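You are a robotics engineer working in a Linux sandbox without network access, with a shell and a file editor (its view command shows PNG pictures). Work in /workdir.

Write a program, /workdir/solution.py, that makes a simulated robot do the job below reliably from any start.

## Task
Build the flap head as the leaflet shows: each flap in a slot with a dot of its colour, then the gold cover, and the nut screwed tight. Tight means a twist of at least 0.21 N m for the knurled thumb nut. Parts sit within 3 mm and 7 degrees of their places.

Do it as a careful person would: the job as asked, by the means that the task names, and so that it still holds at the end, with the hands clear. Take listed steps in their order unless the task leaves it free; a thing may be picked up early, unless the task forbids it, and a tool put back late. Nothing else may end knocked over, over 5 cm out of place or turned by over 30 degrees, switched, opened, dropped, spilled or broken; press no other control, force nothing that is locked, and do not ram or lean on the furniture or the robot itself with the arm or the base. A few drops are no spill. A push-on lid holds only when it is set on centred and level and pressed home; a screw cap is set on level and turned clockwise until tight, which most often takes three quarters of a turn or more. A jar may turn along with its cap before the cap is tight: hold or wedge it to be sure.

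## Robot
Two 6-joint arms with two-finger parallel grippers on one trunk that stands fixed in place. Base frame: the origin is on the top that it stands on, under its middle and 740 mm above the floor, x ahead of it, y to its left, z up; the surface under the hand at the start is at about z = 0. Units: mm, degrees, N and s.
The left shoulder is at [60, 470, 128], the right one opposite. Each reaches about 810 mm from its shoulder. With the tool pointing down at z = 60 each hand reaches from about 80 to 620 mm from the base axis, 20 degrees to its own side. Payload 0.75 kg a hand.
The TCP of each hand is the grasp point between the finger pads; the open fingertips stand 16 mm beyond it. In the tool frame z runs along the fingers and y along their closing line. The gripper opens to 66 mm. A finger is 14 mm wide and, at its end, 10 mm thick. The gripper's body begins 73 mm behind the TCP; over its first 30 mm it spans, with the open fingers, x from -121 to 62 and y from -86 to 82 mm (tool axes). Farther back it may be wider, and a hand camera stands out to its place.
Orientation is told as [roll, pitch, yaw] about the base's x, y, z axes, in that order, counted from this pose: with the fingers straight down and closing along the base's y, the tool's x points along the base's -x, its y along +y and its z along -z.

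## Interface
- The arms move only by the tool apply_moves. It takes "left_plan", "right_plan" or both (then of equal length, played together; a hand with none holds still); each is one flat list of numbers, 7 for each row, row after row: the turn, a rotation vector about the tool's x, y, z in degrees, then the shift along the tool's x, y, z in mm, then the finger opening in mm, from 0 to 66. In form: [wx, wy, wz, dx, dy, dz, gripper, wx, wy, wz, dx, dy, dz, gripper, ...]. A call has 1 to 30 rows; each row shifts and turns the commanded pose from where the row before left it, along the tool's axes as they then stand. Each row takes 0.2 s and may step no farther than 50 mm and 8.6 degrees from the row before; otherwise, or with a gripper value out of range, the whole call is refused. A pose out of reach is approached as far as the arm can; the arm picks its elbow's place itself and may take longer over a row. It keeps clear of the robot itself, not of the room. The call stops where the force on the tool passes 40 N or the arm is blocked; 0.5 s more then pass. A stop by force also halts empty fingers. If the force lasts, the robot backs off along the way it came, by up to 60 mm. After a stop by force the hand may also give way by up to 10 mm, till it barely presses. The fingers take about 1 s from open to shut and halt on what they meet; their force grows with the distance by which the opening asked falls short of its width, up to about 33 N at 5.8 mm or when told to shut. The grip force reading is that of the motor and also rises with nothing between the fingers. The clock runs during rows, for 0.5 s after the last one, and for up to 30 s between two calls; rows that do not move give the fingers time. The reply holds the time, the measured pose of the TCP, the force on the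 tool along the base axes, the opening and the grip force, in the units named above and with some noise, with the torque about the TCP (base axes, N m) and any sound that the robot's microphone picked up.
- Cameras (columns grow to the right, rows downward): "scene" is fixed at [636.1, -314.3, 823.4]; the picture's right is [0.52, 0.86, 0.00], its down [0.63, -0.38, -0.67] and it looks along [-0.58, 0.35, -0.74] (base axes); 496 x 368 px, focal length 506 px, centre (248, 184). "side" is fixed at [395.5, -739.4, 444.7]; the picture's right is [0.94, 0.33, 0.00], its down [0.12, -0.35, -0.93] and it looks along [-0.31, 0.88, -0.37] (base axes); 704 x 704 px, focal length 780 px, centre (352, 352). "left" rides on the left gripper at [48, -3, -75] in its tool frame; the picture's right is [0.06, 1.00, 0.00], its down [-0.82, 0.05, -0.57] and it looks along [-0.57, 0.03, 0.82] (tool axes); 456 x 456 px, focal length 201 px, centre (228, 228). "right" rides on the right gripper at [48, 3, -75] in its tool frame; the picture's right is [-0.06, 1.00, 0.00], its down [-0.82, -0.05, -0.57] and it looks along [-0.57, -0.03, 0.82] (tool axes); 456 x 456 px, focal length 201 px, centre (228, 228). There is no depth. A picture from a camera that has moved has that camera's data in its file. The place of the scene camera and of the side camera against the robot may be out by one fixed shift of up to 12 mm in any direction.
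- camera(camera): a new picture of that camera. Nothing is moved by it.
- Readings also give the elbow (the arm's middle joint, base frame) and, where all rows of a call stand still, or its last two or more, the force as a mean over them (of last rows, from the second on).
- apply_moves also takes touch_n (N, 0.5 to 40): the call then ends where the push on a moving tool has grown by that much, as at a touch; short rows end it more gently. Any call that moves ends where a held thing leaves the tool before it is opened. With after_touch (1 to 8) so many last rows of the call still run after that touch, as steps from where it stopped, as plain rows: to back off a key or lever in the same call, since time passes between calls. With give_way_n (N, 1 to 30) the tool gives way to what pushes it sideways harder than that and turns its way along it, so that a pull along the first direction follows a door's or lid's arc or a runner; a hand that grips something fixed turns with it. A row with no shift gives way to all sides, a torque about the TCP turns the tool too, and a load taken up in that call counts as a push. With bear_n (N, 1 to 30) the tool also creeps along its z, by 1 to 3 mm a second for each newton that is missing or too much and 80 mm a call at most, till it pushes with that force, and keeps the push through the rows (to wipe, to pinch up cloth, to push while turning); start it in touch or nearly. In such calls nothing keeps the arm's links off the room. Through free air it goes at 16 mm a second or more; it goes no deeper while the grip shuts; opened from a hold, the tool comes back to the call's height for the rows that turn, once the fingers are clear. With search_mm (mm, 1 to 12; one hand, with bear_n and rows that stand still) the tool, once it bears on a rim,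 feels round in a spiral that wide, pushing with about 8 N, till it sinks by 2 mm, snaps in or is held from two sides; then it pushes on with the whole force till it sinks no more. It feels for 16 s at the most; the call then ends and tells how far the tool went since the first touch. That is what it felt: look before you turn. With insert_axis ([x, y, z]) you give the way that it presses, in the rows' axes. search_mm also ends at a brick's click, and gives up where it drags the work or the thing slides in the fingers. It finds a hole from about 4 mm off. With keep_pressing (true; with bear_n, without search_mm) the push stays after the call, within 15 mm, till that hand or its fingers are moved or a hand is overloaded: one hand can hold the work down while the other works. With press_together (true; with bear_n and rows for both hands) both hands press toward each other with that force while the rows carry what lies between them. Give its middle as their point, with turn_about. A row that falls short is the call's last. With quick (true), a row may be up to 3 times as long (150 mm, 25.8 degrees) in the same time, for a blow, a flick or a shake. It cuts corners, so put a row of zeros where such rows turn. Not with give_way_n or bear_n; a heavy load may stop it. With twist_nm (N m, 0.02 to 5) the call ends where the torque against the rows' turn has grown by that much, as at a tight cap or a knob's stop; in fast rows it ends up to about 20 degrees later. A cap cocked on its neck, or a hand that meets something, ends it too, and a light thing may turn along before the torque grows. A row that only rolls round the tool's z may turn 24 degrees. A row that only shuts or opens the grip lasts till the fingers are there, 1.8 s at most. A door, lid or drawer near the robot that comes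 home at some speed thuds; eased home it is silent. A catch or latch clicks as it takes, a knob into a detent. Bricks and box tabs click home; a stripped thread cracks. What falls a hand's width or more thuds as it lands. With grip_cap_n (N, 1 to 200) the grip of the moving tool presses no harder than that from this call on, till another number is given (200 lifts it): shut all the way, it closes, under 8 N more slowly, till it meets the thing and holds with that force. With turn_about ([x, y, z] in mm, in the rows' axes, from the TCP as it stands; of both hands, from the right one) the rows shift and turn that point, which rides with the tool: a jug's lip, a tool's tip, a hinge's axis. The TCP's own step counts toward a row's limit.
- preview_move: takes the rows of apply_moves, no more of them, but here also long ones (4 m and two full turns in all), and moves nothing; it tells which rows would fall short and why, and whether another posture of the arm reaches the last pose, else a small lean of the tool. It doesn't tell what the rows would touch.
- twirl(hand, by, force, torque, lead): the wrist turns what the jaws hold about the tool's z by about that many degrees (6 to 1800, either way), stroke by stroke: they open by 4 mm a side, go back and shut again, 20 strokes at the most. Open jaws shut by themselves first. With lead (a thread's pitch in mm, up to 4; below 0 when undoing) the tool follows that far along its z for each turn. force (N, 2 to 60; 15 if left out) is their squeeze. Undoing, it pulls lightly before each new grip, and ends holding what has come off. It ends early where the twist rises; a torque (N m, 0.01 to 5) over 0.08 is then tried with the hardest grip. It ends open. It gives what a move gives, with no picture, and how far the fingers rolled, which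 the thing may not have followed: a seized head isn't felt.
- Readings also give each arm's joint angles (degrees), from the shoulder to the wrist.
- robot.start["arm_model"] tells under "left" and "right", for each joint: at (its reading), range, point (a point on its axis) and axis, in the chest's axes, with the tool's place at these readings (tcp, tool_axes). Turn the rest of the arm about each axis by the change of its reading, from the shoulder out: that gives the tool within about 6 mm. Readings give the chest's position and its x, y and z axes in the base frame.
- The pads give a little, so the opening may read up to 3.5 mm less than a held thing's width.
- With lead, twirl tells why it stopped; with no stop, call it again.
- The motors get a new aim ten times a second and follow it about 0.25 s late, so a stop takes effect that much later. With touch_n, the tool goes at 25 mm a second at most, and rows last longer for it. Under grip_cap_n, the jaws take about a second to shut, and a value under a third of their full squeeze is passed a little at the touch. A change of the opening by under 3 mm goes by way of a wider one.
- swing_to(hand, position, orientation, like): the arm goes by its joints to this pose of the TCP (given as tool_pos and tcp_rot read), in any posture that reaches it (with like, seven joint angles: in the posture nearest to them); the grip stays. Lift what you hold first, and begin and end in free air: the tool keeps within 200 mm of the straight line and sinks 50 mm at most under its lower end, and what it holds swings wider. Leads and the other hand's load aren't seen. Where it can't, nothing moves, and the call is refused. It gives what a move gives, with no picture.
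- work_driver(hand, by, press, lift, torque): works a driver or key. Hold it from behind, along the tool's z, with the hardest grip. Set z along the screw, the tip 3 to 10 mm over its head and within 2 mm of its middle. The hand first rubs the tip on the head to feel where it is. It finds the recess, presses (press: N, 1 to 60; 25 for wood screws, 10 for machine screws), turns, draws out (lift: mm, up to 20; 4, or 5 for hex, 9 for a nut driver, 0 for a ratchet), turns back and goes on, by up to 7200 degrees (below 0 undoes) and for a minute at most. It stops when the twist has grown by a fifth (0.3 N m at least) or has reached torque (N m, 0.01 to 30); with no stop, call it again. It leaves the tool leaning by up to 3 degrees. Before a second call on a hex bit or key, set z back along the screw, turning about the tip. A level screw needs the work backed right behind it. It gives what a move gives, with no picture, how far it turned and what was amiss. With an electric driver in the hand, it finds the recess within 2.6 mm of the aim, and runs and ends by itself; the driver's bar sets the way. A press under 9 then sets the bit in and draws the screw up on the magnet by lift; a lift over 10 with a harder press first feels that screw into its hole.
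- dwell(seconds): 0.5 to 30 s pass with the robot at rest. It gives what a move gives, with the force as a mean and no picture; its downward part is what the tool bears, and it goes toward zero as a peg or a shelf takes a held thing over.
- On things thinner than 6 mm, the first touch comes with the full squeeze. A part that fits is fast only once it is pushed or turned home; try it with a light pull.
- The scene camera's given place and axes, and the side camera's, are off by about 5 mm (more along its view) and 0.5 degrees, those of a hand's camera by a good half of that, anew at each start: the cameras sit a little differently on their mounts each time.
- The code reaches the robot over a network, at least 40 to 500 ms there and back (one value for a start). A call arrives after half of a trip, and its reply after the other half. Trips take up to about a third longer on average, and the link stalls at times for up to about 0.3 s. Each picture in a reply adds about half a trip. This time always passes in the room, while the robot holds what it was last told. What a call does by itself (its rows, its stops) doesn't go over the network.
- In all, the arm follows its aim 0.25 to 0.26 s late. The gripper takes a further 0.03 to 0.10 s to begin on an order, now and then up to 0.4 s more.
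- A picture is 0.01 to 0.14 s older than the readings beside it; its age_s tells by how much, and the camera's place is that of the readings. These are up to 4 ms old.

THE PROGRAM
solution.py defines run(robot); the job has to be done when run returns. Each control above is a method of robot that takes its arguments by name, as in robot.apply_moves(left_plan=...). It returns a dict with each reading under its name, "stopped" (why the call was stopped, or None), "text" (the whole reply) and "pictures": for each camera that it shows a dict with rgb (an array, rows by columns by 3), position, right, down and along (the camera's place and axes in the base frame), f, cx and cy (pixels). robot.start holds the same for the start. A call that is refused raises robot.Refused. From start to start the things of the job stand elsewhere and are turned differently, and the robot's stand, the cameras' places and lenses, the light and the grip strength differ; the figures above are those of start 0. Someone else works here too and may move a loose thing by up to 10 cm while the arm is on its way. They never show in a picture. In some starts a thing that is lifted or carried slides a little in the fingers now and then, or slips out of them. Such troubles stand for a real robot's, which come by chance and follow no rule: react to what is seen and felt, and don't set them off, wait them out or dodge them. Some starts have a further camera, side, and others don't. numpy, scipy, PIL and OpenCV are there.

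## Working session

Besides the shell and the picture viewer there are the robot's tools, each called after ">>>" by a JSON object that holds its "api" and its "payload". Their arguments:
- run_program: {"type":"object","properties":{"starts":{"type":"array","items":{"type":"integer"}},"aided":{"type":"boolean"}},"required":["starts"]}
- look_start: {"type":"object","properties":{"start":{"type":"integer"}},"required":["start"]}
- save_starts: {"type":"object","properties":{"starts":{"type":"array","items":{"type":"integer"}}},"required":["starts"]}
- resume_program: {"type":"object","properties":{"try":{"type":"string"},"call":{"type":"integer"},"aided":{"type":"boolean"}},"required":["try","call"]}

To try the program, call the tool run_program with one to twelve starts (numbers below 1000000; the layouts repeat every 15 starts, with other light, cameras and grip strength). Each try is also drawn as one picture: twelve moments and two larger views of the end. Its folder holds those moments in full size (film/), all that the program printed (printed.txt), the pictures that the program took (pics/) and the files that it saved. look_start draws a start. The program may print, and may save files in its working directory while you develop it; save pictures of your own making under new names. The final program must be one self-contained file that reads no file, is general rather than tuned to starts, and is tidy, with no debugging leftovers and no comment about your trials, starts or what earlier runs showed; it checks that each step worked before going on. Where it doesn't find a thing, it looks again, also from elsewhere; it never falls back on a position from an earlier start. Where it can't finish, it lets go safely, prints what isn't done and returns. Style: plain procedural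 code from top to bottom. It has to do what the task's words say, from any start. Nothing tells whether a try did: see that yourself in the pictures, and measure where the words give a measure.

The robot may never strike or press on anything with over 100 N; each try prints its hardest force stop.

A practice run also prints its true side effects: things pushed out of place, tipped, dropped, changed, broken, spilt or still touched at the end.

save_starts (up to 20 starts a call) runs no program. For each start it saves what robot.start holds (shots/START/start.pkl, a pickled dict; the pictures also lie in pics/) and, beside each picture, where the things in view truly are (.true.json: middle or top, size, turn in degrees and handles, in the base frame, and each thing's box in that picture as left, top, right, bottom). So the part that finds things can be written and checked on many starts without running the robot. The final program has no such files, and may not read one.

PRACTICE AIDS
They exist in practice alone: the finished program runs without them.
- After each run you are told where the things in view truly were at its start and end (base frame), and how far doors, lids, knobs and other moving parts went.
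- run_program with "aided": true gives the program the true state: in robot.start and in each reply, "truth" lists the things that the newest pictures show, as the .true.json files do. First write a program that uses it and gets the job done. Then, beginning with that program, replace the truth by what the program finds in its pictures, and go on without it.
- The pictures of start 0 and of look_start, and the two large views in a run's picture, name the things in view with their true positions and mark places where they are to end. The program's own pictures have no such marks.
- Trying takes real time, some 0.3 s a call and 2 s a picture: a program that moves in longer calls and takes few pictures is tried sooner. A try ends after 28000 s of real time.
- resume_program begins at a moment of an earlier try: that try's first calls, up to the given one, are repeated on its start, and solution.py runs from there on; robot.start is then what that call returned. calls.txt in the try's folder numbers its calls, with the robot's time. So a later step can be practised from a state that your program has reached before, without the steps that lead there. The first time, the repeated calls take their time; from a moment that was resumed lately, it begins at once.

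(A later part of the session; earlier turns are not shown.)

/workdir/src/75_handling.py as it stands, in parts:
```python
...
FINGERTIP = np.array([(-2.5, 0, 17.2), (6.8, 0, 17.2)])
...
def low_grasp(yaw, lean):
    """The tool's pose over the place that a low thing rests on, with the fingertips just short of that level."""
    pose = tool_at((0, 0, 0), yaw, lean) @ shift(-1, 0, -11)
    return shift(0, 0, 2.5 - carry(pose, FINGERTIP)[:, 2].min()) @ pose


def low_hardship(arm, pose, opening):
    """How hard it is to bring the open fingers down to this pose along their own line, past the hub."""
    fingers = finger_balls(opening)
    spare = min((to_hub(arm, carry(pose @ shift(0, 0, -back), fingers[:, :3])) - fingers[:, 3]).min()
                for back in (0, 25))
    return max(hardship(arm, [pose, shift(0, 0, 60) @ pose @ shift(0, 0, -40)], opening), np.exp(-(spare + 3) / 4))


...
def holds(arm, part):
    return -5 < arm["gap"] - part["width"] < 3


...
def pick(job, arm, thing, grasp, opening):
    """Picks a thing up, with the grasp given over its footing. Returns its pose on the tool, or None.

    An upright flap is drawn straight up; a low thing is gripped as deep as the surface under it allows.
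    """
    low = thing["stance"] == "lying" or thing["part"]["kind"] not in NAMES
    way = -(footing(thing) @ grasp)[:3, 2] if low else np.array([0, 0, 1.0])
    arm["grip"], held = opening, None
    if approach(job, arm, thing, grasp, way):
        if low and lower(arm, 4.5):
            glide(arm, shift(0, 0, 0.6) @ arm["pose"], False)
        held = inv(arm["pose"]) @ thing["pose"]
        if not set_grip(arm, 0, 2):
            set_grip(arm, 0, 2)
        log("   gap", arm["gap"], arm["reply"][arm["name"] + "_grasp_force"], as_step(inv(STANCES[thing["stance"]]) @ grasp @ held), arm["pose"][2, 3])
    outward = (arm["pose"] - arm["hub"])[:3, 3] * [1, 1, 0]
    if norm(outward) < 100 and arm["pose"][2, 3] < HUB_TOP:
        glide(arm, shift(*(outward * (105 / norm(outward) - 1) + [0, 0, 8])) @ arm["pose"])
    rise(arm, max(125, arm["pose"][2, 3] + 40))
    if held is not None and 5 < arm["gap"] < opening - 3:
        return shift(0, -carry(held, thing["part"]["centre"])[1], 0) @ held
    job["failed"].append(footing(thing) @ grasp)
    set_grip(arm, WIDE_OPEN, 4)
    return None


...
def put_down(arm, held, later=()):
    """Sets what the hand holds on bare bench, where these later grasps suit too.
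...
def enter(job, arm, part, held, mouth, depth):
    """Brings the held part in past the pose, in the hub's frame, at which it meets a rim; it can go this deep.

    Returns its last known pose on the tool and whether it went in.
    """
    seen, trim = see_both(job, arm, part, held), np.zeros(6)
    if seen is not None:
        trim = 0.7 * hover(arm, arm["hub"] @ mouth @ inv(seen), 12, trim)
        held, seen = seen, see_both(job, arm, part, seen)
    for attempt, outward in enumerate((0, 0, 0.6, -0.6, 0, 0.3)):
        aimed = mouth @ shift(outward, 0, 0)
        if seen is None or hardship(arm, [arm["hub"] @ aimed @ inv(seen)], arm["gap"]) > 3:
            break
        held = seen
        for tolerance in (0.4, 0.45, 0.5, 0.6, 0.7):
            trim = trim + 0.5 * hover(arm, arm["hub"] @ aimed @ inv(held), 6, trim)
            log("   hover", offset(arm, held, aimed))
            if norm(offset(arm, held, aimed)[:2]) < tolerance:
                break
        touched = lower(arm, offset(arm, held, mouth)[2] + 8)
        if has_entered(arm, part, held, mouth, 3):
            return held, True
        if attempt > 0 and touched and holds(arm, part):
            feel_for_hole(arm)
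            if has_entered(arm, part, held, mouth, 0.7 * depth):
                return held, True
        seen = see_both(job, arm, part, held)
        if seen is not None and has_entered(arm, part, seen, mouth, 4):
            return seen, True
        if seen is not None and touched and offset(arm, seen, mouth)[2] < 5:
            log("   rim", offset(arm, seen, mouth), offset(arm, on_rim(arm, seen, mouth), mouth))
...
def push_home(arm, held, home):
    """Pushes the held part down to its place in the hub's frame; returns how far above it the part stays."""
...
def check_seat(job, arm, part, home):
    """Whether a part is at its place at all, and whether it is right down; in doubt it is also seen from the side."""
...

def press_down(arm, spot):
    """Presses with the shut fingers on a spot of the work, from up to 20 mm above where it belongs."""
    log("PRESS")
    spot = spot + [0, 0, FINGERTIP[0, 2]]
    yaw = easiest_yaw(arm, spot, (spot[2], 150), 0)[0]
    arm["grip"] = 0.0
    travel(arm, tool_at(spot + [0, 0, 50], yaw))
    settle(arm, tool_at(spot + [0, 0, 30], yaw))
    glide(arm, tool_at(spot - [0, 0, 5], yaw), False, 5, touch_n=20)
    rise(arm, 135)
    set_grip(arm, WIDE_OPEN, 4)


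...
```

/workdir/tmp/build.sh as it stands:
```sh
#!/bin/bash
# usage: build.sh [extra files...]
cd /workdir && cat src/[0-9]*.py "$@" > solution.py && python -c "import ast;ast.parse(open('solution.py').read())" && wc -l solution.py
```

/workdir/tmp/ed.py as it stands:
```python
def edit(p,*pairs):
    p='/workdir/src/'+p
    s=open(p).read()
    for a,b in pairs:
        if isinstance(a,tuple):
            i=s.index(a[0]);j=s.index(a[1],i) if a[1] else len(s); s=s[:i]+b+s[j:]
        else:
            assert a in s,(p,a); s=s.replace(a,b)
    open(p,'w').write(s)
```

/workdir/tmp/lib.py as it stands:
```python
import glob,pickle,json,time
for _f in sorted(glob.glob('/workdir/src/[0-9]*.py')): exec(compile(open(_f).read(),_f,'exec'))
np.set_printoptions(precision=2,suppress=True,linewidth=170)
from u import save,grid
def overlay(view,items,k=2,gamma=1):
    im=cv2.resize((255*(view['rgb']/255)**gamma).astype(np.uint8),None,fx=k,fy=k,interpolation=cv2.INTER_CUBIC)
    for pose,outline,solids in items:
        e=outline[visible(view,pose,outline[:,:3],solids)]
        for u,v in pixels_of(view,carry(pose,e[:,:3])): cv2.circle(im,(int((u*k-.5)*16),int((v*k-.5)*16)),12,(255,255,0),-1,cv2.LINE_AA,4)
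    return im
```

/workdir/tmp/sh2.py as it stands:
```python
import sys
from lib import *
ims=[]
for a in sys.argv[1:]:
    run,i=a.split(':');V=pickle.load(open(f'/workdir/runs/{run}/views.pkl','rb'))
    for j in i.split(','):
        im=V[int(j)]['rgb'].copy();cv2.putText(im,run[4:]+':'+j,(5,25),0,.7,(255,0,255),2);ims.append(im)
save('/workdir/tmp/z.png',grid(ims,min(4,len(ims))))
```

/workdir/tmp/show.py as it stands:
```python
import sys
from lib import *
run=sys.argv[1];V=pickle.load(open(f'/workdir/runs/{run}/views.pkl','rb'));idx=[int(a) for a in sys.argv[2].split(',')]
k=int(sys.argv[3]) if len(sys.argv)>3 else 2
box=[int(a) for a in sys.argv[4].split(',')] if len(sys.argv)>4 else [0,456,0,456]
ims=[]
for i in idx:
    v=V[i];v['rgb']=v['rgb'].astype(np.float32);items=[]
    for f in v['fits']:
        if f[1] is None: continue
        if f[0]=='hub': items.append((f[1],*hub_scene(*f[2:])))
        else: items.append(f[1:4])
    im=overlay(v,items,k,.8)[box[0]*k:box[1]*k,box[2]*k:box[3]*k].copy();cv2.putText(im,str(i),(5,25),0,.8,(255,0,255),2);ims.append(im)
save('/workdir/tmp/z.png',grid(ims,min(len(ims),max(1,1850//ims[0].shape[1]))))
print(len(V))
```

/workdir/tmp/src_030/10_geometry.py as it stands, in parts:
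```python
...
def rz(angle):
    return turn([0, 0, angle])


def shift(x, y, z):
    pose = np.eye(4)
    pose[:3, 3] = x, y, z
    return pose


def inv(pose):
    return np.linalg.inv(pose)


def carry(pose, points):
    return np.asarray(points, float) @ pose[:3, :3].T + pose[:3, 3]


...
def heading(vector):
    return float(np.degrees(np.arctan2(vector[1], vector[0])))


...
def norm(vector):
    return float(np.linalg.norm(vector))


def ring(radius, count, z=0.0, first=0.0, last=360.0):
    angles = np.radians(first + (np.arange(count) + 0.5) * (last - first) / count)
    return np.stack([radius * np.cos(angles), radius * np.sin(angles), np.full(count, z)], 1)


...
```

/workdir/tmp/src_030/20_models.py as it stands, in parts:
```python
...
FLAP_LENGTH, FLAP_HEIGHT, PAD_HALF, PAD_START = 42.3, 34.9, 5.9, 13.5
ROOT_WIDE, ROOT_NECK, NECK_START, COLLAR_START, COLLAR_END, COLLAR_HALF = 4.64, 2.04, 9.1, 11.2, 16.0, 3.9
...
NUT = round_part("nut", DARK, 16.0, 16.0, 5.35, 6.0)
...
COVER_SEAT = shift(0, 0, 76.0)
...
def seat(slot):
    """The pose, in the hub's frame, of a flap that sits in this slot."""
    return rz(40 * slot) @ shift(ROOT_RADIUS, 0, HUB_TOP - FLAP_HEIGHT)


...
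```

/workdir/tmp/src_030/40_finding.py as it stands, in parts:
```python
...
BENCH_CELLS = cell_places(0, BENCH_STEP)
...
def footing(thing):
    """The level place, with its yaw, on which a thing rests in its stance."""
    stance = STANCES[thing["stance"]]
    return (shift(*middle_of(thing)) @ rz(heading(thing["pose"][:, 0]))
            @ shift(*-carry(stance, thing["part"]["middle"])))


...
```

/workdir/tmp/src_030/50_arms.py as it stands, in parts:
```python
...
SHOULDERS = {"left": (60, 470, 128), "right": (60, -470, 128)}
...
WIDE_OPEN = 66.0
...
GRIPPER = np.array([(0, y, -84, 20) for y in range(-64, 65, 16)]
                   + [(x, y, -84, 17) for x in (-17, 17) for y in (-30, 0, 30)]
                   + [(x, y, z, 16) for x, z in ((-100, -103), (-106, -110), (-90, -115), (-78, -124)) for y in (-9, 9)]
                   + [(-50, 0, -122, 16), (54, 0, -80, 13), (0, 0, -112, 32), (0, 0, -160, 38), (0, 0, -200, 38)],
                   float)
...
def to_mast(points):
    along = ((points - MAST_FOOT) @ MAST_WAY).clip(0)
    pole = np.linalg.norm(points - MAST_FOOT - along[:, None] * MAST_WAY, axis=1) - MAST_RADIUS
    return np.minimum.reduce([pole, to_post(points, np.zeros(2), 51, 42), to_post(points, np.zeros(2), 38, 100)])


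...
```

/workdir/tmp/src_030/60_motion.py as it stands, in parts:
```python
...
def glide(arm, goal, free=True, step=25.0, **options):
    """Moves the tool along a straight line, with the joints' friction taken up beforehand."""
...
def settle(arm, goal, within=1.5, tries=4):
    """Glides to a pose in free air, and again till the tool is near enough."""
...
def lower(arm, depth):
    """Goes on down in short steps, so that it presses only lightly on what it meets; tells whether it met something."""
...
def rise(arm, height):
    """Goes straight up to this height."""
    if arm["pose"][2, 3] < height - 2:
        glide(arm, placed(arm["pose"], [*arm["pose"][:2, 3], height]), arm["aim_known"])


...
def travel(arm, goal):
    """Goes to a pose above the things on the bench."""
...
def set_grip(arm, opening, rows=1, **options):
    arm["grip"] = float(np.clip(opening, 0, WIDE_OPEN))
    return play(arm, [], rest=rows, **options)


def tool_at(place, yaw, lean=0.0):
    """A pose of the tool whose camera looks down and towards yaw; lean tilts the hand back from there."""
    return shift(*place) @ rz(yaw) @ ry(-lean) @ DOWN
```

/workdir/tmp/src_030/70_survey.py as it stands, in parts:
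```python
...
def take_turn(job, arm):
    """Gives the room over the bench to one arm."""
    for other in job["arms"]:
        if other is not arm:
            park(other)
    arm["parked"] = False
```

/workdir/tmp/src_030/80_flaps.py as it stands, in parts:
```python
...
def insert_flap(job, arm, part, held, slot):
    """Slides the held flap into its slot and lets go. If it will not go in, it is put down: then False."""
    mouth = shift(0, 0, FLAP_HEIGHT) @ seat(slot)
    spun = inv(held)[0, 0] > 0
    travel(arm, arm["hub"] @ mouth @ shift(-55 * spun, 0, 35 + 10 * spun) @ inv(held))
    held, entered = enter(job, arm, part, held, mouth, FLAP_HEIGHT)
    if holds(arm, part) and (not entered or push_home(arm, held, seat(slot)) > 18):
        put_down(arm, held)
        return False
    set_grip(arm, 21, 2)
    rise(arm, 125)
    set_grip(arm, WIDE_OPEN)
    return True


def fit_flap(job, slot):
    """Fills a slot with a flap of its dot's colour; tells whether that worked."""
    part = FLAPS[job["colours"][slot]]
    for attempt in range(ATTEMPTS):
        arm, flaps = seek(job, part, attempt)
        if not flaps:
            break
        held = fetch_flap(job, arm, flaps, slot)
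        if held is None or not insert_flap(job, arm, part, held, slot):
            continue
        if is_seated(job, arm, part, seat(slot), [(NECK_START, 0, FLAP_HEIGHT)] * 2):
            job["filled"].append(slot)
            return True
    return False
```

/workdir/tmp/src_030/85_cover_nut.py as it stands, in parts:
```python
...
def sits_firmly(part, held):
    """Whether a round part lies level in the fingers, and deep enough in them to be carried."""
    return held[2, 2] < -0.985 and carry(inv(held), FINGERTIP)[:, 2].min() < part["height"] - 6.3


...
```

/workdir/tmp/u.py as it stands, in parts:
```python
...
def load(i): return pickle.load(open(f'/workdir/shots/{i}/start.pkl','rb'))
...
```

View /workdir/runs/030_start67/film.png

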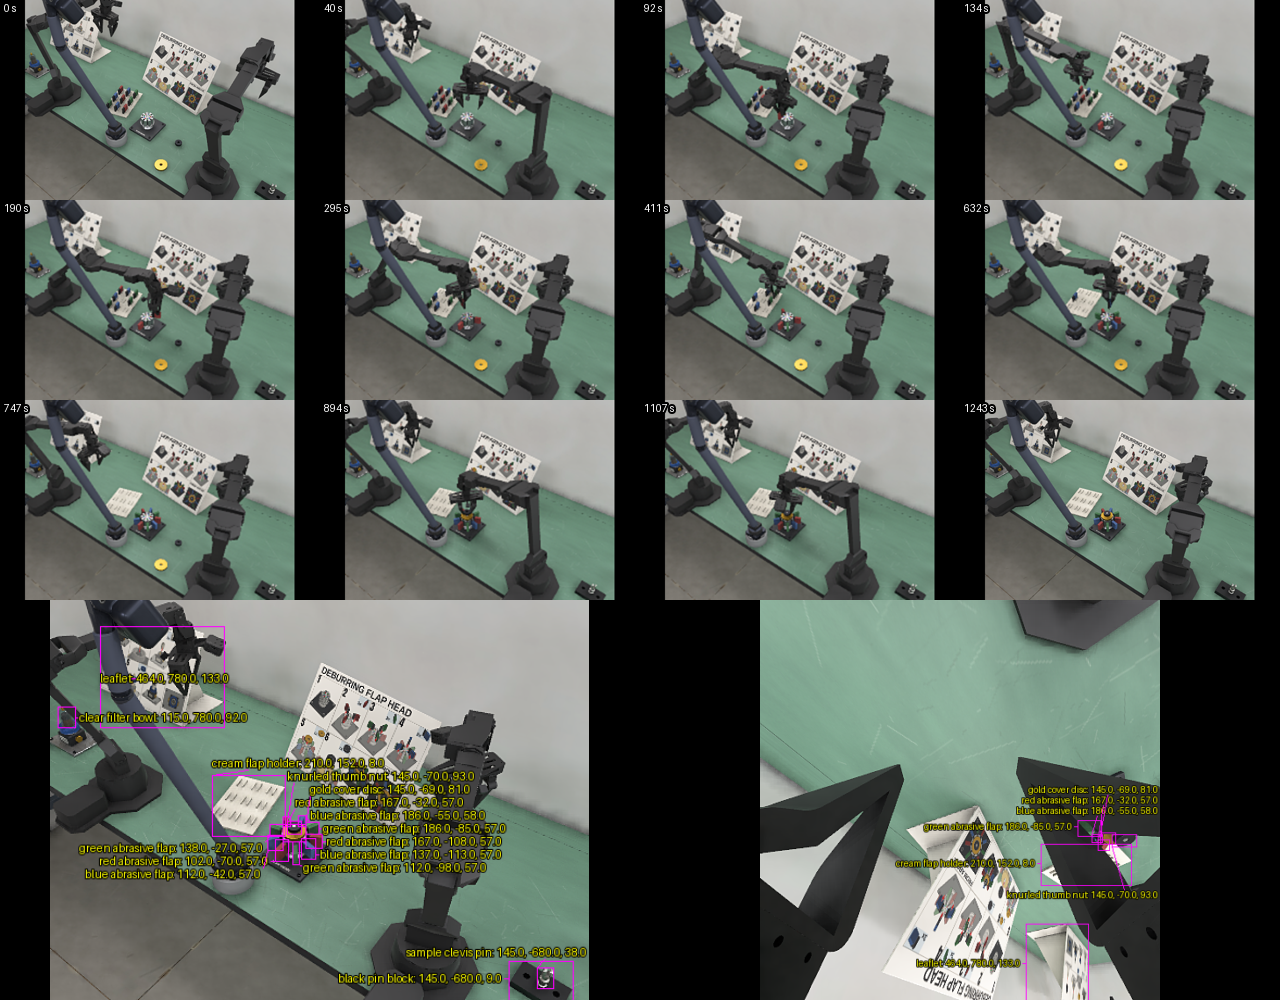

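```bash
cd /workdir; awk '/SLOT 3/{n++} /SLOT 6/{n=0} n>0' runs/030_start67/log.txt | sed 's/ *\[view \([0-9]*\) t=[0-9]*\]/#\1 /g' | grep -v -E "hover|pick" | cut -c1-230 | head -60; cd tmp; python show.py 030_start67 25,26,27,28,29,30,31,32 2 100,330,113,343
```

```text
SLOT 3 red flap [224.27 153.13  26.37] cost 0.07 [  0. -15.   0.]
   gap 10.9 33.2 [ 0.12  0.31  0.33 -0.5   0.09 -1.11] 39.40209659461584
#22    held [-0.14  0.03 -0.4  -0.17  0.13 -0.01] 10.9
#23    hub 0.99 [-0.21 -0.22  0.01 -0.95 -0.88 -0.61] [-0.37 -0.51 -0.23 -0.15 -0.19 -0.14]
#24    hub 0.95 [-0.11 -0.17 -0.09  0.43 -0.21  0.48] [ 0.14 -0.01  0.04  0.01  0.03  0.  ]
      lower 2.4 [-0.1   0.03 -0.1 ] 9.3
      lower 4.9 [ 0.38 -0.76 -1.48] 11.2
   land [ 0.37 -1.14  7.36] [2.2, -11.8, 11.2] None
#25    hub 0.95 [-0.01 -0.    0.06  0.06 -0.08  0.11] [ 0.24 -3.05 -0.03  1.58  0.2  -7.98]
   land [ 1.32 -2.49 -0.8 ] [1.0, -10.2, 11.3] None
   rim [ 1.32 -2.49 -0.8 ] [ 1.16 -2.27 -0.16]
      lower 2.2 [ 0.   -0.5  -0.19] 3.7
      lower 4.4 [-0.59 -0.53 -0.88] 3.3
      lower 6.6 [-0.4  -1.21 -0.86] 3.8
   land [ 0.81 -0.95 -0.38] [2.9, -18.2, 3.8] None
   fix aim after: stopped in row 3 (left hand): it sank and bears again, or is held from two sides; the commanded pose is now the measured one
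   land [  0.85  -2.72 -23.21] [1.6, -11.0, 3.9] None
#26    hub 0.94 [-0.05 -0.07 -0.03  0.23 -0.13 -0.11] [ 0.13  8.76  0.04 -5.88 -0.05  7.21]
   land [ -1.79   2.3  -15.88] [0.2, -9.8, 3.5] None
   home [-1.36  1.34 16.89] [0.1, -3.3, 17.0] None
   home [-1.31  1.07 15.99] [-1.2, -2.3, 17.1] None
   home [-1.25  0.84 15.12] [-2.4, 2.7, 16.2] None
#27    sits 0.75 [ 0.34 -0.06 16.29] False
#28    sits 0.64 [ 1.35  0.38 10.51] True
PRESS
   fix aim after: stopped in row 6 (left hand): the force on the tool changed by as much as was asked; the commanded pose now lies on the row's line, as far along as the tool got
#29    sits 0.73 [ 0.38  0.93 14.35] True
   fix aim after: stopped in row 2 (left hand): the force on the tool passed its limit at 58 N (the readings are from after the stop); the commanded pose is now the measured one
#30    sits 0.8 [ 0.37  0.89 14.31] True
PRESS
   fix aim after: stopped in row 4 (left hand): the force on the tool passed its limit at 42 N (the readings are from after the stop); the commanded pose is now the measured one
   fix aim after: stopped in row 10 (left hand): the force on the tool changed by as much as was asked; the commanded pose now lies on the row's line, as far along as the tool got
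#31    sits 0.98 [ 0.32  0.56 -0.34] True
   fix aim after: stopped in row 3 (left hand): the force on the tool passed its limit at 40 N (the readings are from after the stop); the commanded pose is now the measured one
#32 seek red flap left []
#33 seek red flap left [('upright', 0.7, array([274.28, 213.18,  24.63]))]
108
```

View /workdir/tmp/z.png

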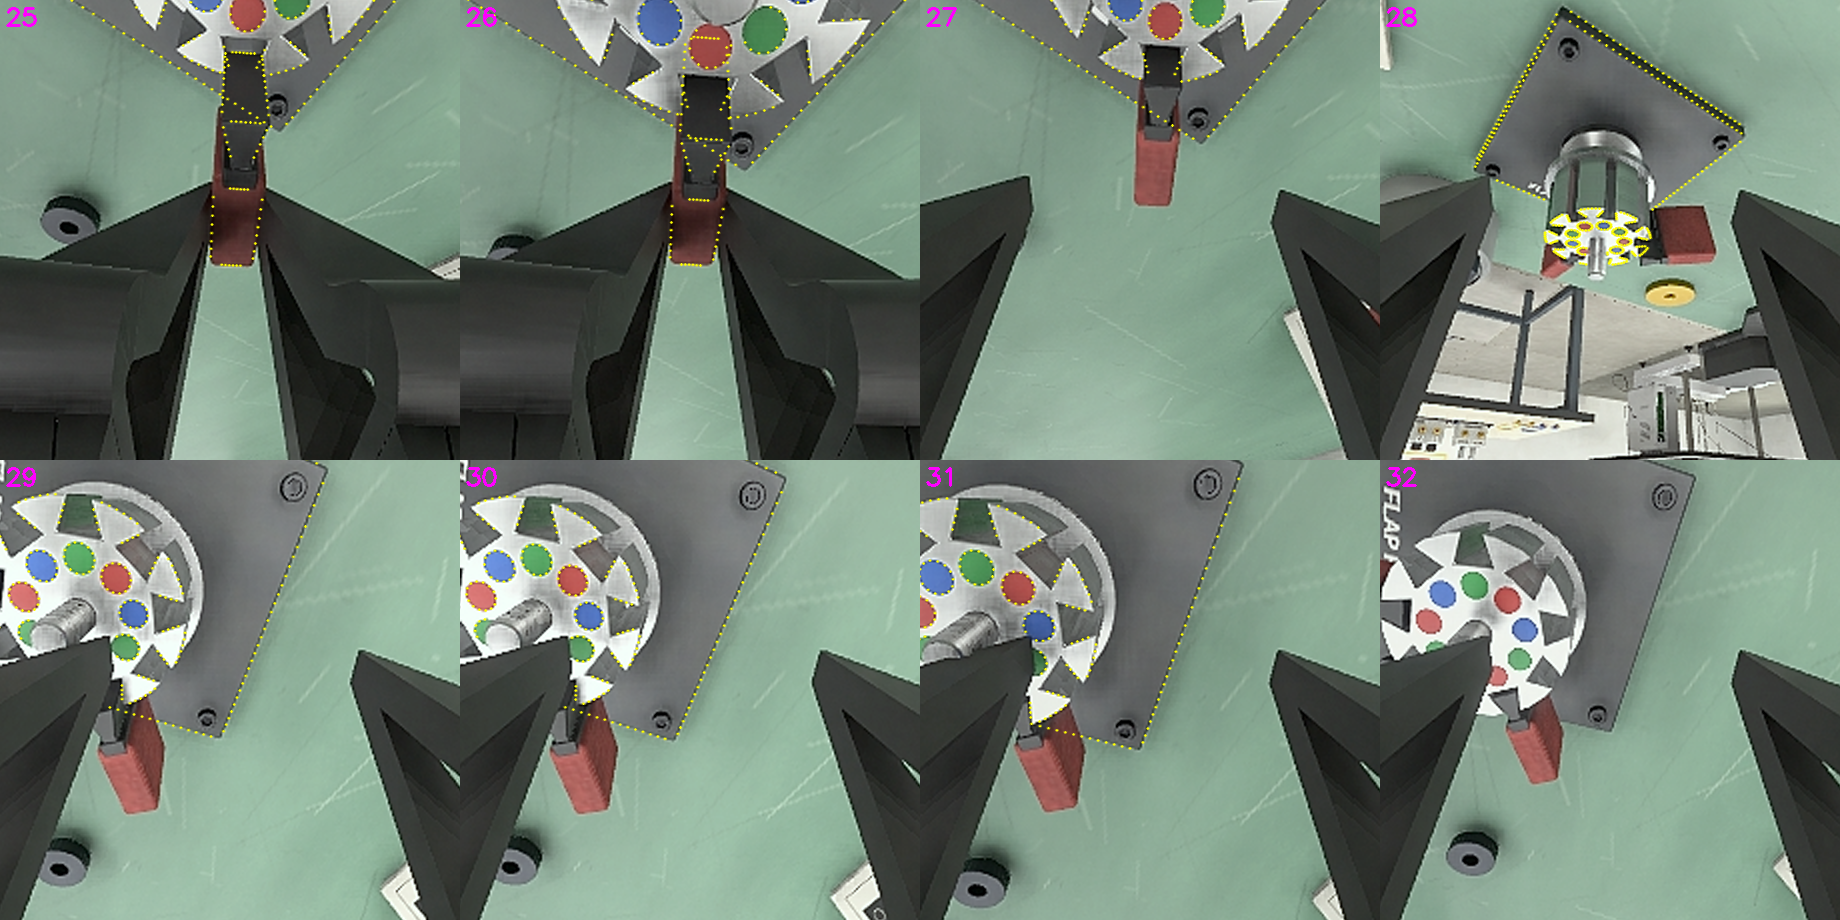

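```bash
cd /workdir/tmp; cat > e.py <<'EOF'
from lib import *
V=pickle.load(open('/workdir/runs/030_start67/views.pkl','rb'))
for i in range(26,34):
    v=V[i];p=v['tool'];body=carry(p,GRIPPER[:,:3])
    print(i,v['clock'],p[:3,3],'yaw',round(heading(-p[:,0])),'z',p[:3,2],'j',v['joints'],'mast',round((to_mast(body)-GRIPPER[:,3]).min()))
EOF
python e.py; awk '$2>160 && $2<215' ../runs/030_start67/calls.txt | paste -sd';'; ls ../runs/030_start67/film;  awk '/SLOT 1/{n++} /SLOT 4/{n=0} n>0' ../runs/030_start61/log.txt | sed 's/ *\[view \([0-9]*\) t=[0-9]*\]/#\1 /g' | grep -v -E "hover|pick" | cut -c1-130 | head -40
```

```text
26 200.3 [ 180.36 -117.15   88.41] yaw -60 z [ 0.09 -0.19 -0.98] j [-79.51  46.48  44.2    2.48  78.79 -19.92] mast 118
27 214.4 [ 178.94 -113.89  115.45] yaw -60 z [ 0.09 -0.19 -0.98] j [-79.47  44.8   42.2    2.11  81.99 -19.04] mast 130
28 221.7 [251.44 -13.62 146.78] yaw -150 z [-0.36 -0.22 -0.91] j [-59.21  32.61  60.53 -25.5   87.9   91.99] mast 225
29 239.9 [197.66 -69.07 103.12] yaw -74 z [-0.01  0.12 -0.99] j [-76.01  58.3   18.07   0.1  111.16  -1.42] mast 135
30 245.6 [199.38 -67.01 103.77] yaw -73 z [-0.03  0.12 -0.99] j [-75.51  57.89  18.79  -0.7  111.19  -2.72] mast 138
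31 263.1 [198.9  -68.97  92.84] yaw -76 z [ 0.    0.13 -0.99] j [-76.2   57.91  20.91   1.02 109.21   0.28] mast 128
32 268.2 [194.77 -62.19 115.41] yaw -78 z [-0.    0.09 -1.  ] j [-76.2   50.43  30.91   0.27 104.78   2.18] mast 134
33 274.4 [171.09 272.11 218.3 ] yaw -90 z [-0.    0.01 -1.  ] j [-60.82 -25.21 116.13  -0.72  90.3   28.89] mast 251
103 162.3 s apply_moves;104 164.6 s apply_moves;105 166.9 s apply_moves;106 169.3 s apply_moves;107 171.6 s apply_moves;108 172.8 s apply_moves;109 173.9 s apply_moves;110 175.1 s dwell;111 175.3 s camera;112 179.2 s apply_moves;113 181.6 s apply_moves;114 183.9 s apply_moves;115 186.2 s apply_moves;116 188.6 s apply_moves;117 189.7 s apply_moves;118 190.8 s apply_moves;119 192.0 s apply_moves;120 198.1 s apply_moves;121 199.1 s swing_to;122 200.3 s dwell;123 200.5 s camera;124 204.2 s apply_moves;125 205.3 s apply_moves;126 206.4 s apply_moves;127 207.6 s apply_moves;128 209.3 s apply_moves;129 210.8 s apply_moves;130 213.2 s apply_moves;131 214.4 s dwell;132 214.7 s camera
00_0s.png
01_40s.png
02_92s.png
03_134s.png
04_190s.png
05_295s.png
06_411s.png
07_632s.png
08_747s.png
09_894s.png
10_1107s.png
11_1243s.png
SLOT 1 green flap [ 157.45 -189.34   27.67] cost 0.07 [  0. -15.   0.]
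   gap 10.7 30.2 [ 0.25 -0.03  0.13  0.    0.06 -0.21] 39.987600344242225
#38    held [ 0.13 -0.32 -0.21  0.56  0.2  -1.76] 10.7
#39    hub 0.99 [ 0.21  0.26  0.08 -1.06  0.72 -0.64] [-0.08  0.09  0.15 -0.42 -0.1   0.26]
#40    hub 0.96 [-0.11  0.15 -0.03 -0.06  0.13  0.89] [-0.06  0.39 -0.06 -1.43  0.1   1.22]
      lower 2.0 [-0.02 -0.01  0.01] 5.7
      lower 4.0 [-0.11 -0.09  0.02] 6.3
   land [-0.29  0.1  -0.03] [2.5, 13.5, 6.3] None
#41    hub 0.96 [ 0.04  0.    0.    0.19  0.2  -0.1 ] [ 0.1   0.76  0.01 -1.3   0.06  1.19]
   land [-1.52 -0.85  1.22] [2.1, 11.6, 6.3] None
   rim [-1.52 -0.85  1.22] [-1.19 -0.6   0.24]
      lower 2.3 [-0.12 -0.24 -4.5 ] 2.4
      lower 4.6 [-0.23  0.24 -5.59] 3.8
      lower 6.9 [-0.71 -0.52 -7.59] 8.2
      lower 9.2 [-0.81 -0.62 -7.57] 8.2
      lower 11.5 [-0.94 -0.63 -7.67] 10.4
   land [-1.04 -0.41  0.29] [1.9, 9.0, 10.4] None
   fix aim after: stopped in row 3 (right hand): it sank and bears again, or is held from two sides; the commanded pose is now the
   land [  0.91   1.33 -20.58] [1.6, 12.0, 6.7] None
#42    hub 0.9 [-0.15  0.15 -0.06 -0.14 -0.37  0.13] [-0.28 11.71  0.47 -4.47 -0.4   7.83]
   land [ -2.31  -1.65 -13.1 ] [1.8, 10.0, 5.0] None
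   home [-1.62 -0.64 18.75] [-0.8, -1.3, 17.1] None
   home [-1.32 -0.43 17.6 ] [-0.3, -3.2, 18.8] None
   home [-1.43 -0.39 16.66] [-1.0, -4.4, 19.9] None
#43    sits 0.66 [-0.07  0.23 21.21] False
#44    sits 0.44 [-0.25 -0.02 10.6 ] True
PRESS
   fix aim after: stopped in row 6 (right hand): the force on the tool changed by as much as was asked; the commanded pose now lie
#45    sits 0.59 [ 0.62 -0.31 15.09] True
#46    sits 0.46 [ 0.42  0.34 10.58] True
PRESS
#47    sits 0.73 [ 0.48 -0.23 10.61] True
#48    sits 0.5 [ 0.04 -0.24  9.61] True
#49 seek green flap right [('upright', 0.59, array([  13.45, -124.83,   27.1 ])), ('upright', 0.57, array([  76.17, -111.87,   26.
```

```bash
cd /workdir/tmp; cat > e.py <<'EOF'
from lib import *
import os
for d in sorted(glob.glob('/workdir/runs/030_*')):
    V=pickle.load(open(d+'/views.pkl','rb'));out=[];prev=None
    for i,v in enumerate(V):
        for f in v['fits']:
            if f[0]=='held' and len(f[3])==1 and f[1] is not None and prev=='again':
                h=inv(v['tool'])@f[1];H=f[2][0,2]
                out.append('%s %.1f tilt %.1f'%('C' if H<10 else 'N',H-carry(inv(h),FINGERTIP)[:,2].min(),np.degrees(np.arccos(-h[2,2]))))
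        prev=v['fits'][0][0] if v['fits'] else None
    print(d[-7:],out)
EOF
python e.py; grep -A8 "FETCH cover" ../runs/030_start61/log.txt | sed 's/ *\[view \([0-9]*\) t=[0-9]*\]/#\1 /g' | cut -c1-120; python sh2.py 030_start61:42,44,46,47,48,54,55,56
```

```text
start60 ['C 10.0 tilt 2.3', 'N 9.9 tilt 1.6']
start61 ['C 5.7 tilt 0.8', 'C 8.7 tilt 1.6', 'N 9.9 tilt 1.8']
start62 ['C 10.7 tilt 1.2', 'N 18.9 tilt 1.9']
start63 ['C 10.5 tilt 1.5', 'N 18.0 tilt 0.8']
start64 ['C 8.6 tilt 2.0', 'N 16.7 tilt 0.5']
start65 ['C 10.9 tilt 2.0', 'N 16.4 tilt 0.4']
start66 ['C 10.2 tilt 2.4', 'N 17.1 tilt 0.5']
start67 ['C 10.4 tilt 1.5', 'N 18.6 tilt 2.3']
start68 ['C 10.3 tilt 1.8', 'N 17.3 tilt 0.5']
start69 ['C 10.4 tilt 0.9', 'N 13.0 tilt 2.4']
start70 ['C 9.6 tilt 3.8', 'N 16.7 tilt 0.6']
start71 ['C 6.6 tilt 1.6', 'N 13.7 tilt 0.3']
FETCH cover [228.05 249.78   3.73] cost 0.01
#92    pick 0.87 [-0.64 -0.69 -0.01  1.23  1.03  0.02]
#93    pick 0.86 [-0.12 -0.15  0.   -0.01  0.2   0.  ]
#94    pick 0.85 [ 0.2  -0.17  0.   -0.23  0.44  0.37]
      lower 2.2 [ 0.16 -1.07  0.05] 0.0
      lower 4.5 [ 0.23 -1.27 -0.57] 0.7
   gap 55.0 30.2 [ 0.25 -0.53 -0.31 -0.88  3.75 -0.82] 20.74719163084123
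#95    held [ 0.13 -0.22  0.03 -0.3  -0.04 -0.32] 55.0
PUT DOWN [232.46 248.32  20.26]
--
FETCH cover [228.37 250.09   5.21] cost 0.0
#97    pick 0.86 [-0.14 -0.54  0.    0.16  0.65 -1.08]
#98    pick 0.83 [-0.27 -0.11  0.01  0.01  0.26 -0.27]
#99    pick 0.85 [ 0.04 -0.46  0.   -0.39  0.39  0.37]
      lower 2.2 [ 0.59 -0.51 -1.5 ] 5.1
      lower 4.5 [ 0.56 -0.62 -1.58] 11.5
   gap 54.7 29.8 [-0.67 -0.89  0.17 -0.01  1.53  2.33] 17.321264447208335
#100    held [-0.06 -0.45 -0.03 -0.14  0.07 -0.54] 54.0
#101    hub 0.99 [-0.35 -0.15  0.03 -0.45 -0.   -0.86] [ 0.08 -0.37 -0.04 -1.54  0.13 -0.46]
```

View /workdir/tmp/z.png

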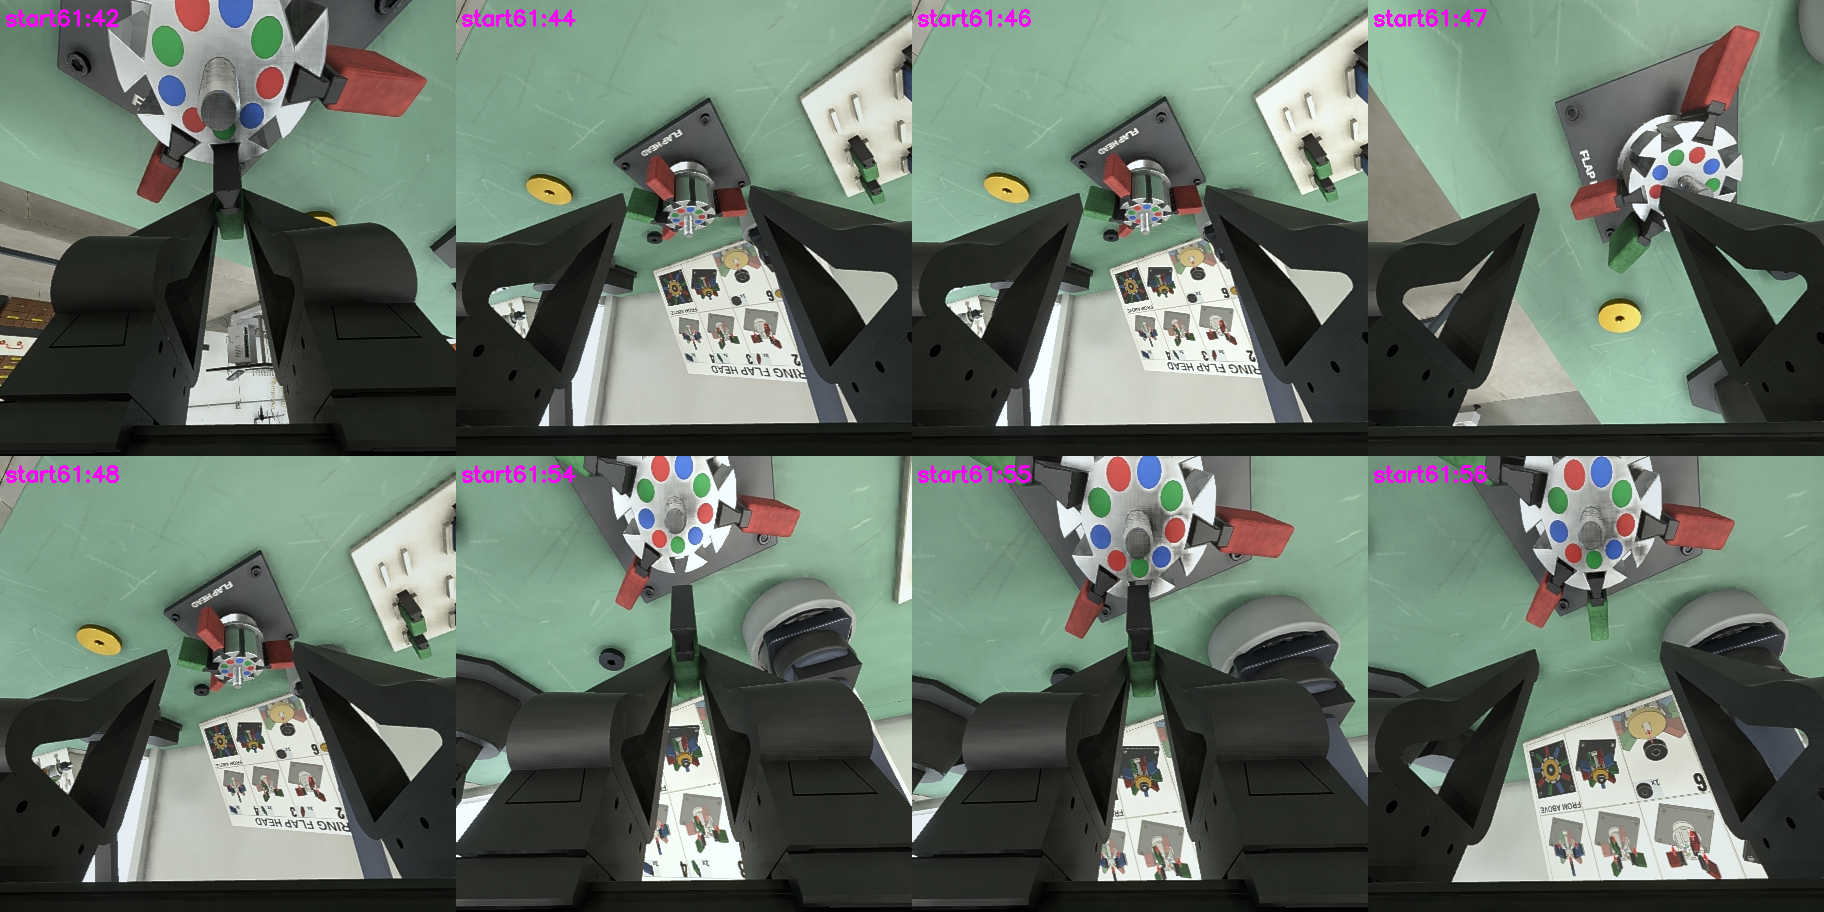

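```bash
cd /workdir/tmp; sed -n '/^def enter/,/^def push_home/p' src_026/75_handling.py | tail -32 | head -30; for r in 023 026 027 029 030; do cat ../runs/${r}_*/log.txt | sed 's/ *\[view [0-9]* t=[0-9]*\]//' | awk -v r=$r '/SLOT/{k=1;n=0} /FETCH/{k=0} k&&/hover/{h=1} k&&/land/&&h{n++;h=0; tries[n]++} k&&/it sank|felt|search/{sp[n]++} END{printf "%s:",r; for(i=1;i<8;i++) printf " %d(%d)",tries[i],sp[i]; print ""}'; done
```

```text
    Returns its pose on the tool, or None if that is no longer known, and whether it went in.
    """
    trim = np.zeros(6)
    if held is not None:
        trim = 0.7 * hover(arm, arm["hub"] @ mouth @ inv(held), 12, trim)
        held = see_both(job, arm, part, held)
    for attempt, outward in enumerate((0, 0, 0.6, -0.6, 0, 0.3, -0.3)):
        aimed = mouth @ shift(outward, 0, 0)
        if held is None or hardship(arm, [arm["hub"] @ aimed @ inv(held)], arm["gap"]) > 3:
            break
        for tolerance in (0.4, 0.45, 0.5, 0.6, 0.7):
            trim = trim + 0.5 * hover(arm, arm["hub"] @ aimed @ inv(held), 6, trim)
            log("   hover", offset(arm, held, aimed))
            if norm(offset(arm, held, aimed)[:2]) < tolerance:
                break
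        touched = lower(arm, offset(arm, held, mouth)[2] + 8)
        if not holds(arm, part["width"]):
            return None, False
        if has_entered(arm, held, mouth, 3):
            return held, True
        if attempt > 3:
            feel_for_hole(arm)
            if holds(arm, part["width"]) and has_entered(arm, held, mouth, depth / 2):
                return held, True
        held = see_both(job, arm, part, held)
        if held is not None and touched and offset(arm, held, mouth)[2] < 5:
            log("   rim", offset(arm, held, mouth), offset(arm, on_rim(arm, held, mouth), mouth))
            held = on_rim(arm, held, mouth)
    return held, False

023: 108(0) 23(0) 14(0) 11(0) 6(3) 0(0) 0(0)
026: 108(0) 12(0) 2(0) 1(0) 1(0) 0(0) 0(0)
027: 27(0) 3(1) 0(0) 0(0) 0(0) 0(0) 0(0)
029: 54(0) 6(1) 1(0) 0(0) 0(0) 0(0) 0(0)
030: 108(0) 15(7) 1(1) 0(0) 0(0) 0(0) 0(0)
```

```bash
cd /workdir/tmp; cat > e.py <<'EOF'
from ed import edit
edit('75_handling.py',
 ('return shift(0, 0, 2.5 - carry(pose, FINGERTIP)','return shift(0, 0, 1 - carry(pose, FINGERTIP)'),
 ('''    """Picks a thing up, with the grasp given over its footing. Returns its pose on the tool, or None.

    An upright flap is drawn straight up; a low thing is gripped as deep as the surface under it allows.
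    """
''','''    """Picks a thing up, with the grasp given over its footing. Returns its pose on the tool, or None.

    An upright flap is neared from straight above, a low thing along the fingers; from under the flaps it is drawn out.
    """
'''),
 ('''        if low and lower(arm, 4.5):
            glide(arm, shift(0, 0, 0.6) @ arm["pose"], False)
''',''),
 ('enumerate((0, 0, 0.6, -0.6, 0, 0.3))','enumerate((0, 0, 0.6, -0.6, 0, 0.3, -0.3))'),
 ('if attempt > 0 and touched','if attempt > 2 and touched'),
 (('def press_down',None),'''def press_down(job, spot):
    """Presses with shut fingers on a spot in the hub's frame, from 25 mm above it. Returns the arm that did it."""
    options = []
    for arm in job["arms"]:
        for yaw in range(0, 360, 30):
            for lean in (0, 15, 30):
                pose = tool_at(carry(arm["hub"], spot), yaw, lean) @ shift(*-FINGERTIP.mean(0))
                hard = max(low_hardship(arm, shift(0, 0, up) @ pose, 0) for up in (6, 25))
                options.append((hard + lean / 200, arm, pose))
    hard, arm, pose = min(options, key=lambda option: option[0])
    log("PRESS", hard, arm["name"], pose[:3, 2])
    take_turn(job, arm)
    rise(arm, 135)
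    set_grip(arm, 0)
    if travel(arm, shift(0, 0, 50) @ pose) and settle(arm, shift(0, 0, 25) @ pose):
        glide(arm, shift(0, 0, -5) @ pose, False, 5, touch_n=20)
    rise(arm, 135)
    set_grip(arm, WIDE_OPEN, 4)
    return arm


def is_seated(job, arm, part, home, spots):
    """Tells whether a part is at its place; where it is not seen to be right down, it is pressed at these spots."""
    there, down = check_seat(job, arm, part, home)
    for spot in spots:
        if there and not down:
            arm = press_down(job, carry(home, spot))
            there, down = check_seat(job, arm, part, home)
    return there
'''))
edit('80_flaps.py',
 ('''    """Slides the held flap into its slot and lets go. If it will not go in, it is put down: then False."""''',
  '''    """Slides the held flap into its slot and lets go. If it will not go in, or jams, it is put down: then False."""'''),
 ('''    if holds(arm, part) and (not entered or push_home(arm, held, seat(slot)) > 18):
        put_down(arm, held)
        return False
''','''    if not entered or push_home(arm, held, seat(slot)) > 7:
        rise(arm, 125)
        if holds(arm, part):
            put_down(arm, held)
            return False
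'''),
 ('[(NECK_START, 0, FLAP_HEIGHT)] * 2','[(3, 0, FLAP_HEIGHT), (5, 0, FLAP_HEIGHT)]'))
edit('85_cover_nut.py',('part["height"] - 6.3','part["height"] - 5'))
EOF
python e.py
cat > e.py <<'EOF'
from lib import *
def log(*a):pass
for hub in (shift(155,20,0),shift(155,70,0),shift(105,70,0),shift(145,-70,0)@rz(180)):
    arms=[{"name":n,"side":s,"offsets":np.zeros(6),"hub":hub,"space":np.zeros(BENCH_CELLS.shape[:2])} for n,s in(('left',1),('right',-1))]
    out=[]
    for spot in [carry(seat(s),[3,0,FLAP_HEIGHT]) for s in range(9)]+list(carry(COVER_SEAT,ring(18,2,9.3))):
        options=[]
        for arm in arms:
            for yaw in range(0, 360, 30):
                for lean in (0, 15, 30):
                    pose = tool_at(carry(arm["hub"], spot), yaw, lean) @ shift(*-FINGERTIP.mean(0))
                    hard = max(low_hardship(arm, shift(0, 0, up) @ pose, 0) for up in (6, 25))
                    options.append((round(hard + lean / 200,2), arm['name'][0], lean))
        out.append('%.2f%s%d'%min(options))
    print(out)
EOF
time python e.py
```

```text
['0.13l0', '0.13l0', '0.13l0', '0.13l0', '0.13l0', '0.13l0', '0.13l0', '0.13l0', '0.13l0', '0.09l0', '0.09l0']
['0.13l0', '0.13l0', '0.13l0', '0.13l0', '0.13l0', '0.13l0', '0.13l0', '0.13l0', '0.13l0', '0.09l0', '0.09l0']
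['0.13l0', '0.13l0', '0.13l0', '0.13l0', '0.13l0', '0.13l0', '0.13l0', '0.13l0', '0.13l0', '0.15l0', '0.09l0']
['0.13r0', '0.13r0', '0.13r0', '0.13r0', '0.13r0', '0.13r0', '0.13r0', '0.13r0', '0.13r0', '0.09r0', '0.09r0']
real	0m15.524s
user	0m15.488s
sys	0m0.172s
```

```bash
cd /workdir/tmp; cat > e.py <<'EOF'
from ed import edit
edit('75_handling.py',
 (('    options = []\n    for arm in job["arms"]:\n        for yaw','    take_turn(job, arm)\n    rise(arm, 135)\n    set_grip(arm, 0)'),'''    arm = min(job["arms"], key=lambda arm: norm(arm["hub"][:3, 3] - SHOULDERS[arm["name"]]))
    poses = [tool_at(carry(arm["hub"], spot), yaw) @ shift(*-FINGERTIP.mean(0)) for yaw in range(0, 360, 30)]
    pose = min(poses, key=lambda pose: low_hardship(arm, shift(0, 0, 8) @ pose, 0))
    log("PRESS", arm["name"], heading(-pose[:, 0]))
'''))
EOF
python e.py
cat > x9.py <<'EOF'

# forced jams and presses, for practice only
N={'home':0,'seat':0}
_push_home=push_home
def push_home(arm,held,home):
    r=_push_home(arm,held,home);N['home']+=1
    return 10 if N['home'] in (2,6,10) else r
_check_seat=check_seat
def check_seat(job,arm,part,home):
    r=_check_seat(job,arm,part,home);N['seat']+=1
    return (r[0],False) if N['seat'] in (1,4,8,13,14) and part is not NUT else r
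EOF
cd ..; tmp/build.sh tmp/dev.py tmp/x9.py
```

```text
1870 solution.py
```

>>> {"api": "run_program", "payload": {"starts": [4,67]}}

```text
start 4: the program ran to its end; ended at 528 s after 277 calls; force stops 0; side effects: none; picture: runs/031_start4/film.png
truly, at the start (base frame, mm): red abrasive flap middle [101.0, -148.0, 26.0], turned -176.0 degrees; green abrasive flap middle [168.0, -190.0, 26.0], turned -176.0 degrees; blue abrasive flap middle [37.0, -152.0, 26.0], turned -176.0 degrees; red abrasive flap middle [162.0, -98.0, 26.0], turned -176.0 degrees; green abrasive flap middle [98.0, -102.0, 26.0], turned -176.0 degrees; blue abrasive flap middle [104.0, -194.0, 26.0], turned -176.0 degrees; red abrasive flap middle [40.0, -198.0, 26.0], turned -176.0 degrees; green abrasive flap middle [34.0, -106.0, 26.0], turned -176.0 degrees; blue abrasive flap middle [165.0, -144.0, 26.0], turned -176.0 degrees; gold cover disc middle [138.0, 202.0, 5.0], turned 96.0 degrees; knurled thumb nut middle [21.0, 212.0, 8.0], turned 109.0 degrees; new element middle [165.0, -580.0, 15.0], turned 90.0 degrees; cream flap holder middle [101.0, -148.0, 8.0], turned 94.0 degrees; sample clevis pin middle [105.0, 680.0, 38.0], turned 110.0 degrees
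truly, at the end (base frame, mm): red abrasive flap middle [191.0, -8.0, 22.0], turned 150.0 degrees; green abrasive flap middle [167.0, -190.0, 26.0], turned -176.0 degrees; blue abrasive flap middle [37.0, -152.0, 26.0], turned -176.0 degrees; red abrasive flap middle [83.0, 108.0, 58.0], turned 120.0 degrees; green abrasive flap middle [98.0, -102.0, 26.0], turned -176.0 degrees; blue abrasive flap middle [104.0, -194.0, 26.0], turned -176.0 degrees; red abrasive flap middle [148.0, 70.0, 57.0], turned 0.0 degrees; green abrasive flap middle [34.0, -106.0, 26.0], turned -176.0 degrees; blue abrasive flap middle [165.0, -144.0, 26.0], turned -176.0 degrees; gold cover disc middle [138.0, 202.0, 5.0], turned 96.0 degrees; knurled thumb nut middle [21.0, 212.0, 8.0], turned 109.0 degrees; new element middle [165.0, -580.0, 15.0], turned 90.0 degrees; sample clevis pin middle [105.0, 680.0, 38.0], turned 110.0 degrees; cream flap holder middle [101.0, -148.0, 8.0], turned 94.0 degrees; black pin block middle [105.0, 680.0, 9.0], turned 86.0 degrees; clear filter bowl middle [135.0, -780.0, 92.0], turned 90.0 degrees
Not done: 7 of the flaps, the cover, the nut.

start 67: the program ran to its end; ended at 1588 s after 897 calls; force stops 0; side effects: none; picture: runs/031_start67/film.png
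truly, at the start (base frame, mm): red abrasive flap middle [210.0, 151.0, 26.0], turned 15.0 degrees; green abrasive flap middle [137.0, 179.0, 26.0], turned 15.0 degrees; blue abrasive flap middle [272.0, 167.0, 26.0], turned 15.0 degrees; red abrasive flap middle [160.0, 90.0, 26.0], turned 15.0 degrees; green abrasive flap middle [222.0, 107.0, 26.0], turned 15.0 degrees; blue abrasive flap middle [199.0, 196.0, 26.0], turned 15.0 degrees; red abrasive flap middle [261.0, 212.0, 26.0], turned 15.0 degrees; green abrasive flap middle [284.0, 123.0, 26.0], turned 15.0 degrees; blue abrasive flap middle [149.0, 135.0, 26.0], turned 15.0 degrees; gold cover disc middle [3.0, -255.0, 5.0], turned -103.0 degrees; knurled thumb nut middle [146.0, -251.0, 8.0], turned -79.0 degrees; cream flap holder middle [210.0, 151.0, 8.0], turned -75.0 degrees; sample clevis pin middle [145.0, -680.0, 38.0], turned -70.0 degrees; black pin block middle [145.0, -680.0, 9.0], turned -94.0 degrees
truly, at the end (base frame, mm): red abrasive flap middle [167.0, -32.0, 57.0], turned 60.0 degrees; green abrasive flap middle [112.0, -98.0, 57.0], turned -140.0 degrees; blue abrasive flap middle [112.0, -42.0, 57.0], turned 140.0 degrees; red abrasive flap middle [102.0, -70.0, 57.0], turned -180.0 degrees; green abrasive flap middle [186.0, -85.0, 57.0], turned -20.0 degrees; blue abrasive flap middle [186.0, -55.0, 57.0], turned 20.0 degrees; red abrasive flap middle [167.0, -108.0, 57.0], turned -60.0 degrees; green abrasive flap middle [138.0, -27.0, 57.0], turned 100.0 degrees; blue abrasive flap middle [137.0, -113.0, 57.0], turned -100.0 degrees; gold cover disc middle [145.0, -69.0, 81.0], turned -101.0 degrees; knurled thumb nut middle [145.0, -70.0, 93.0], turned -77.0 degrees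; cream flap holder middle [211.0, 150.0, 8.0], turned -76.0 degrees; sample clevis pin middle [145.0, -680.0, 38.0], turned -70.0 degrees; black pin block middle [145.0, -680.0, 9.0], turned -94.0 degrees; leaflet middle [464.0, 780.0, 133.0], turned -90.0 degrees; clear filter bowl middle [115.0, 780.0, 92.0], turned -90.0 degrees
The flap head is built and its nut is tight.
```

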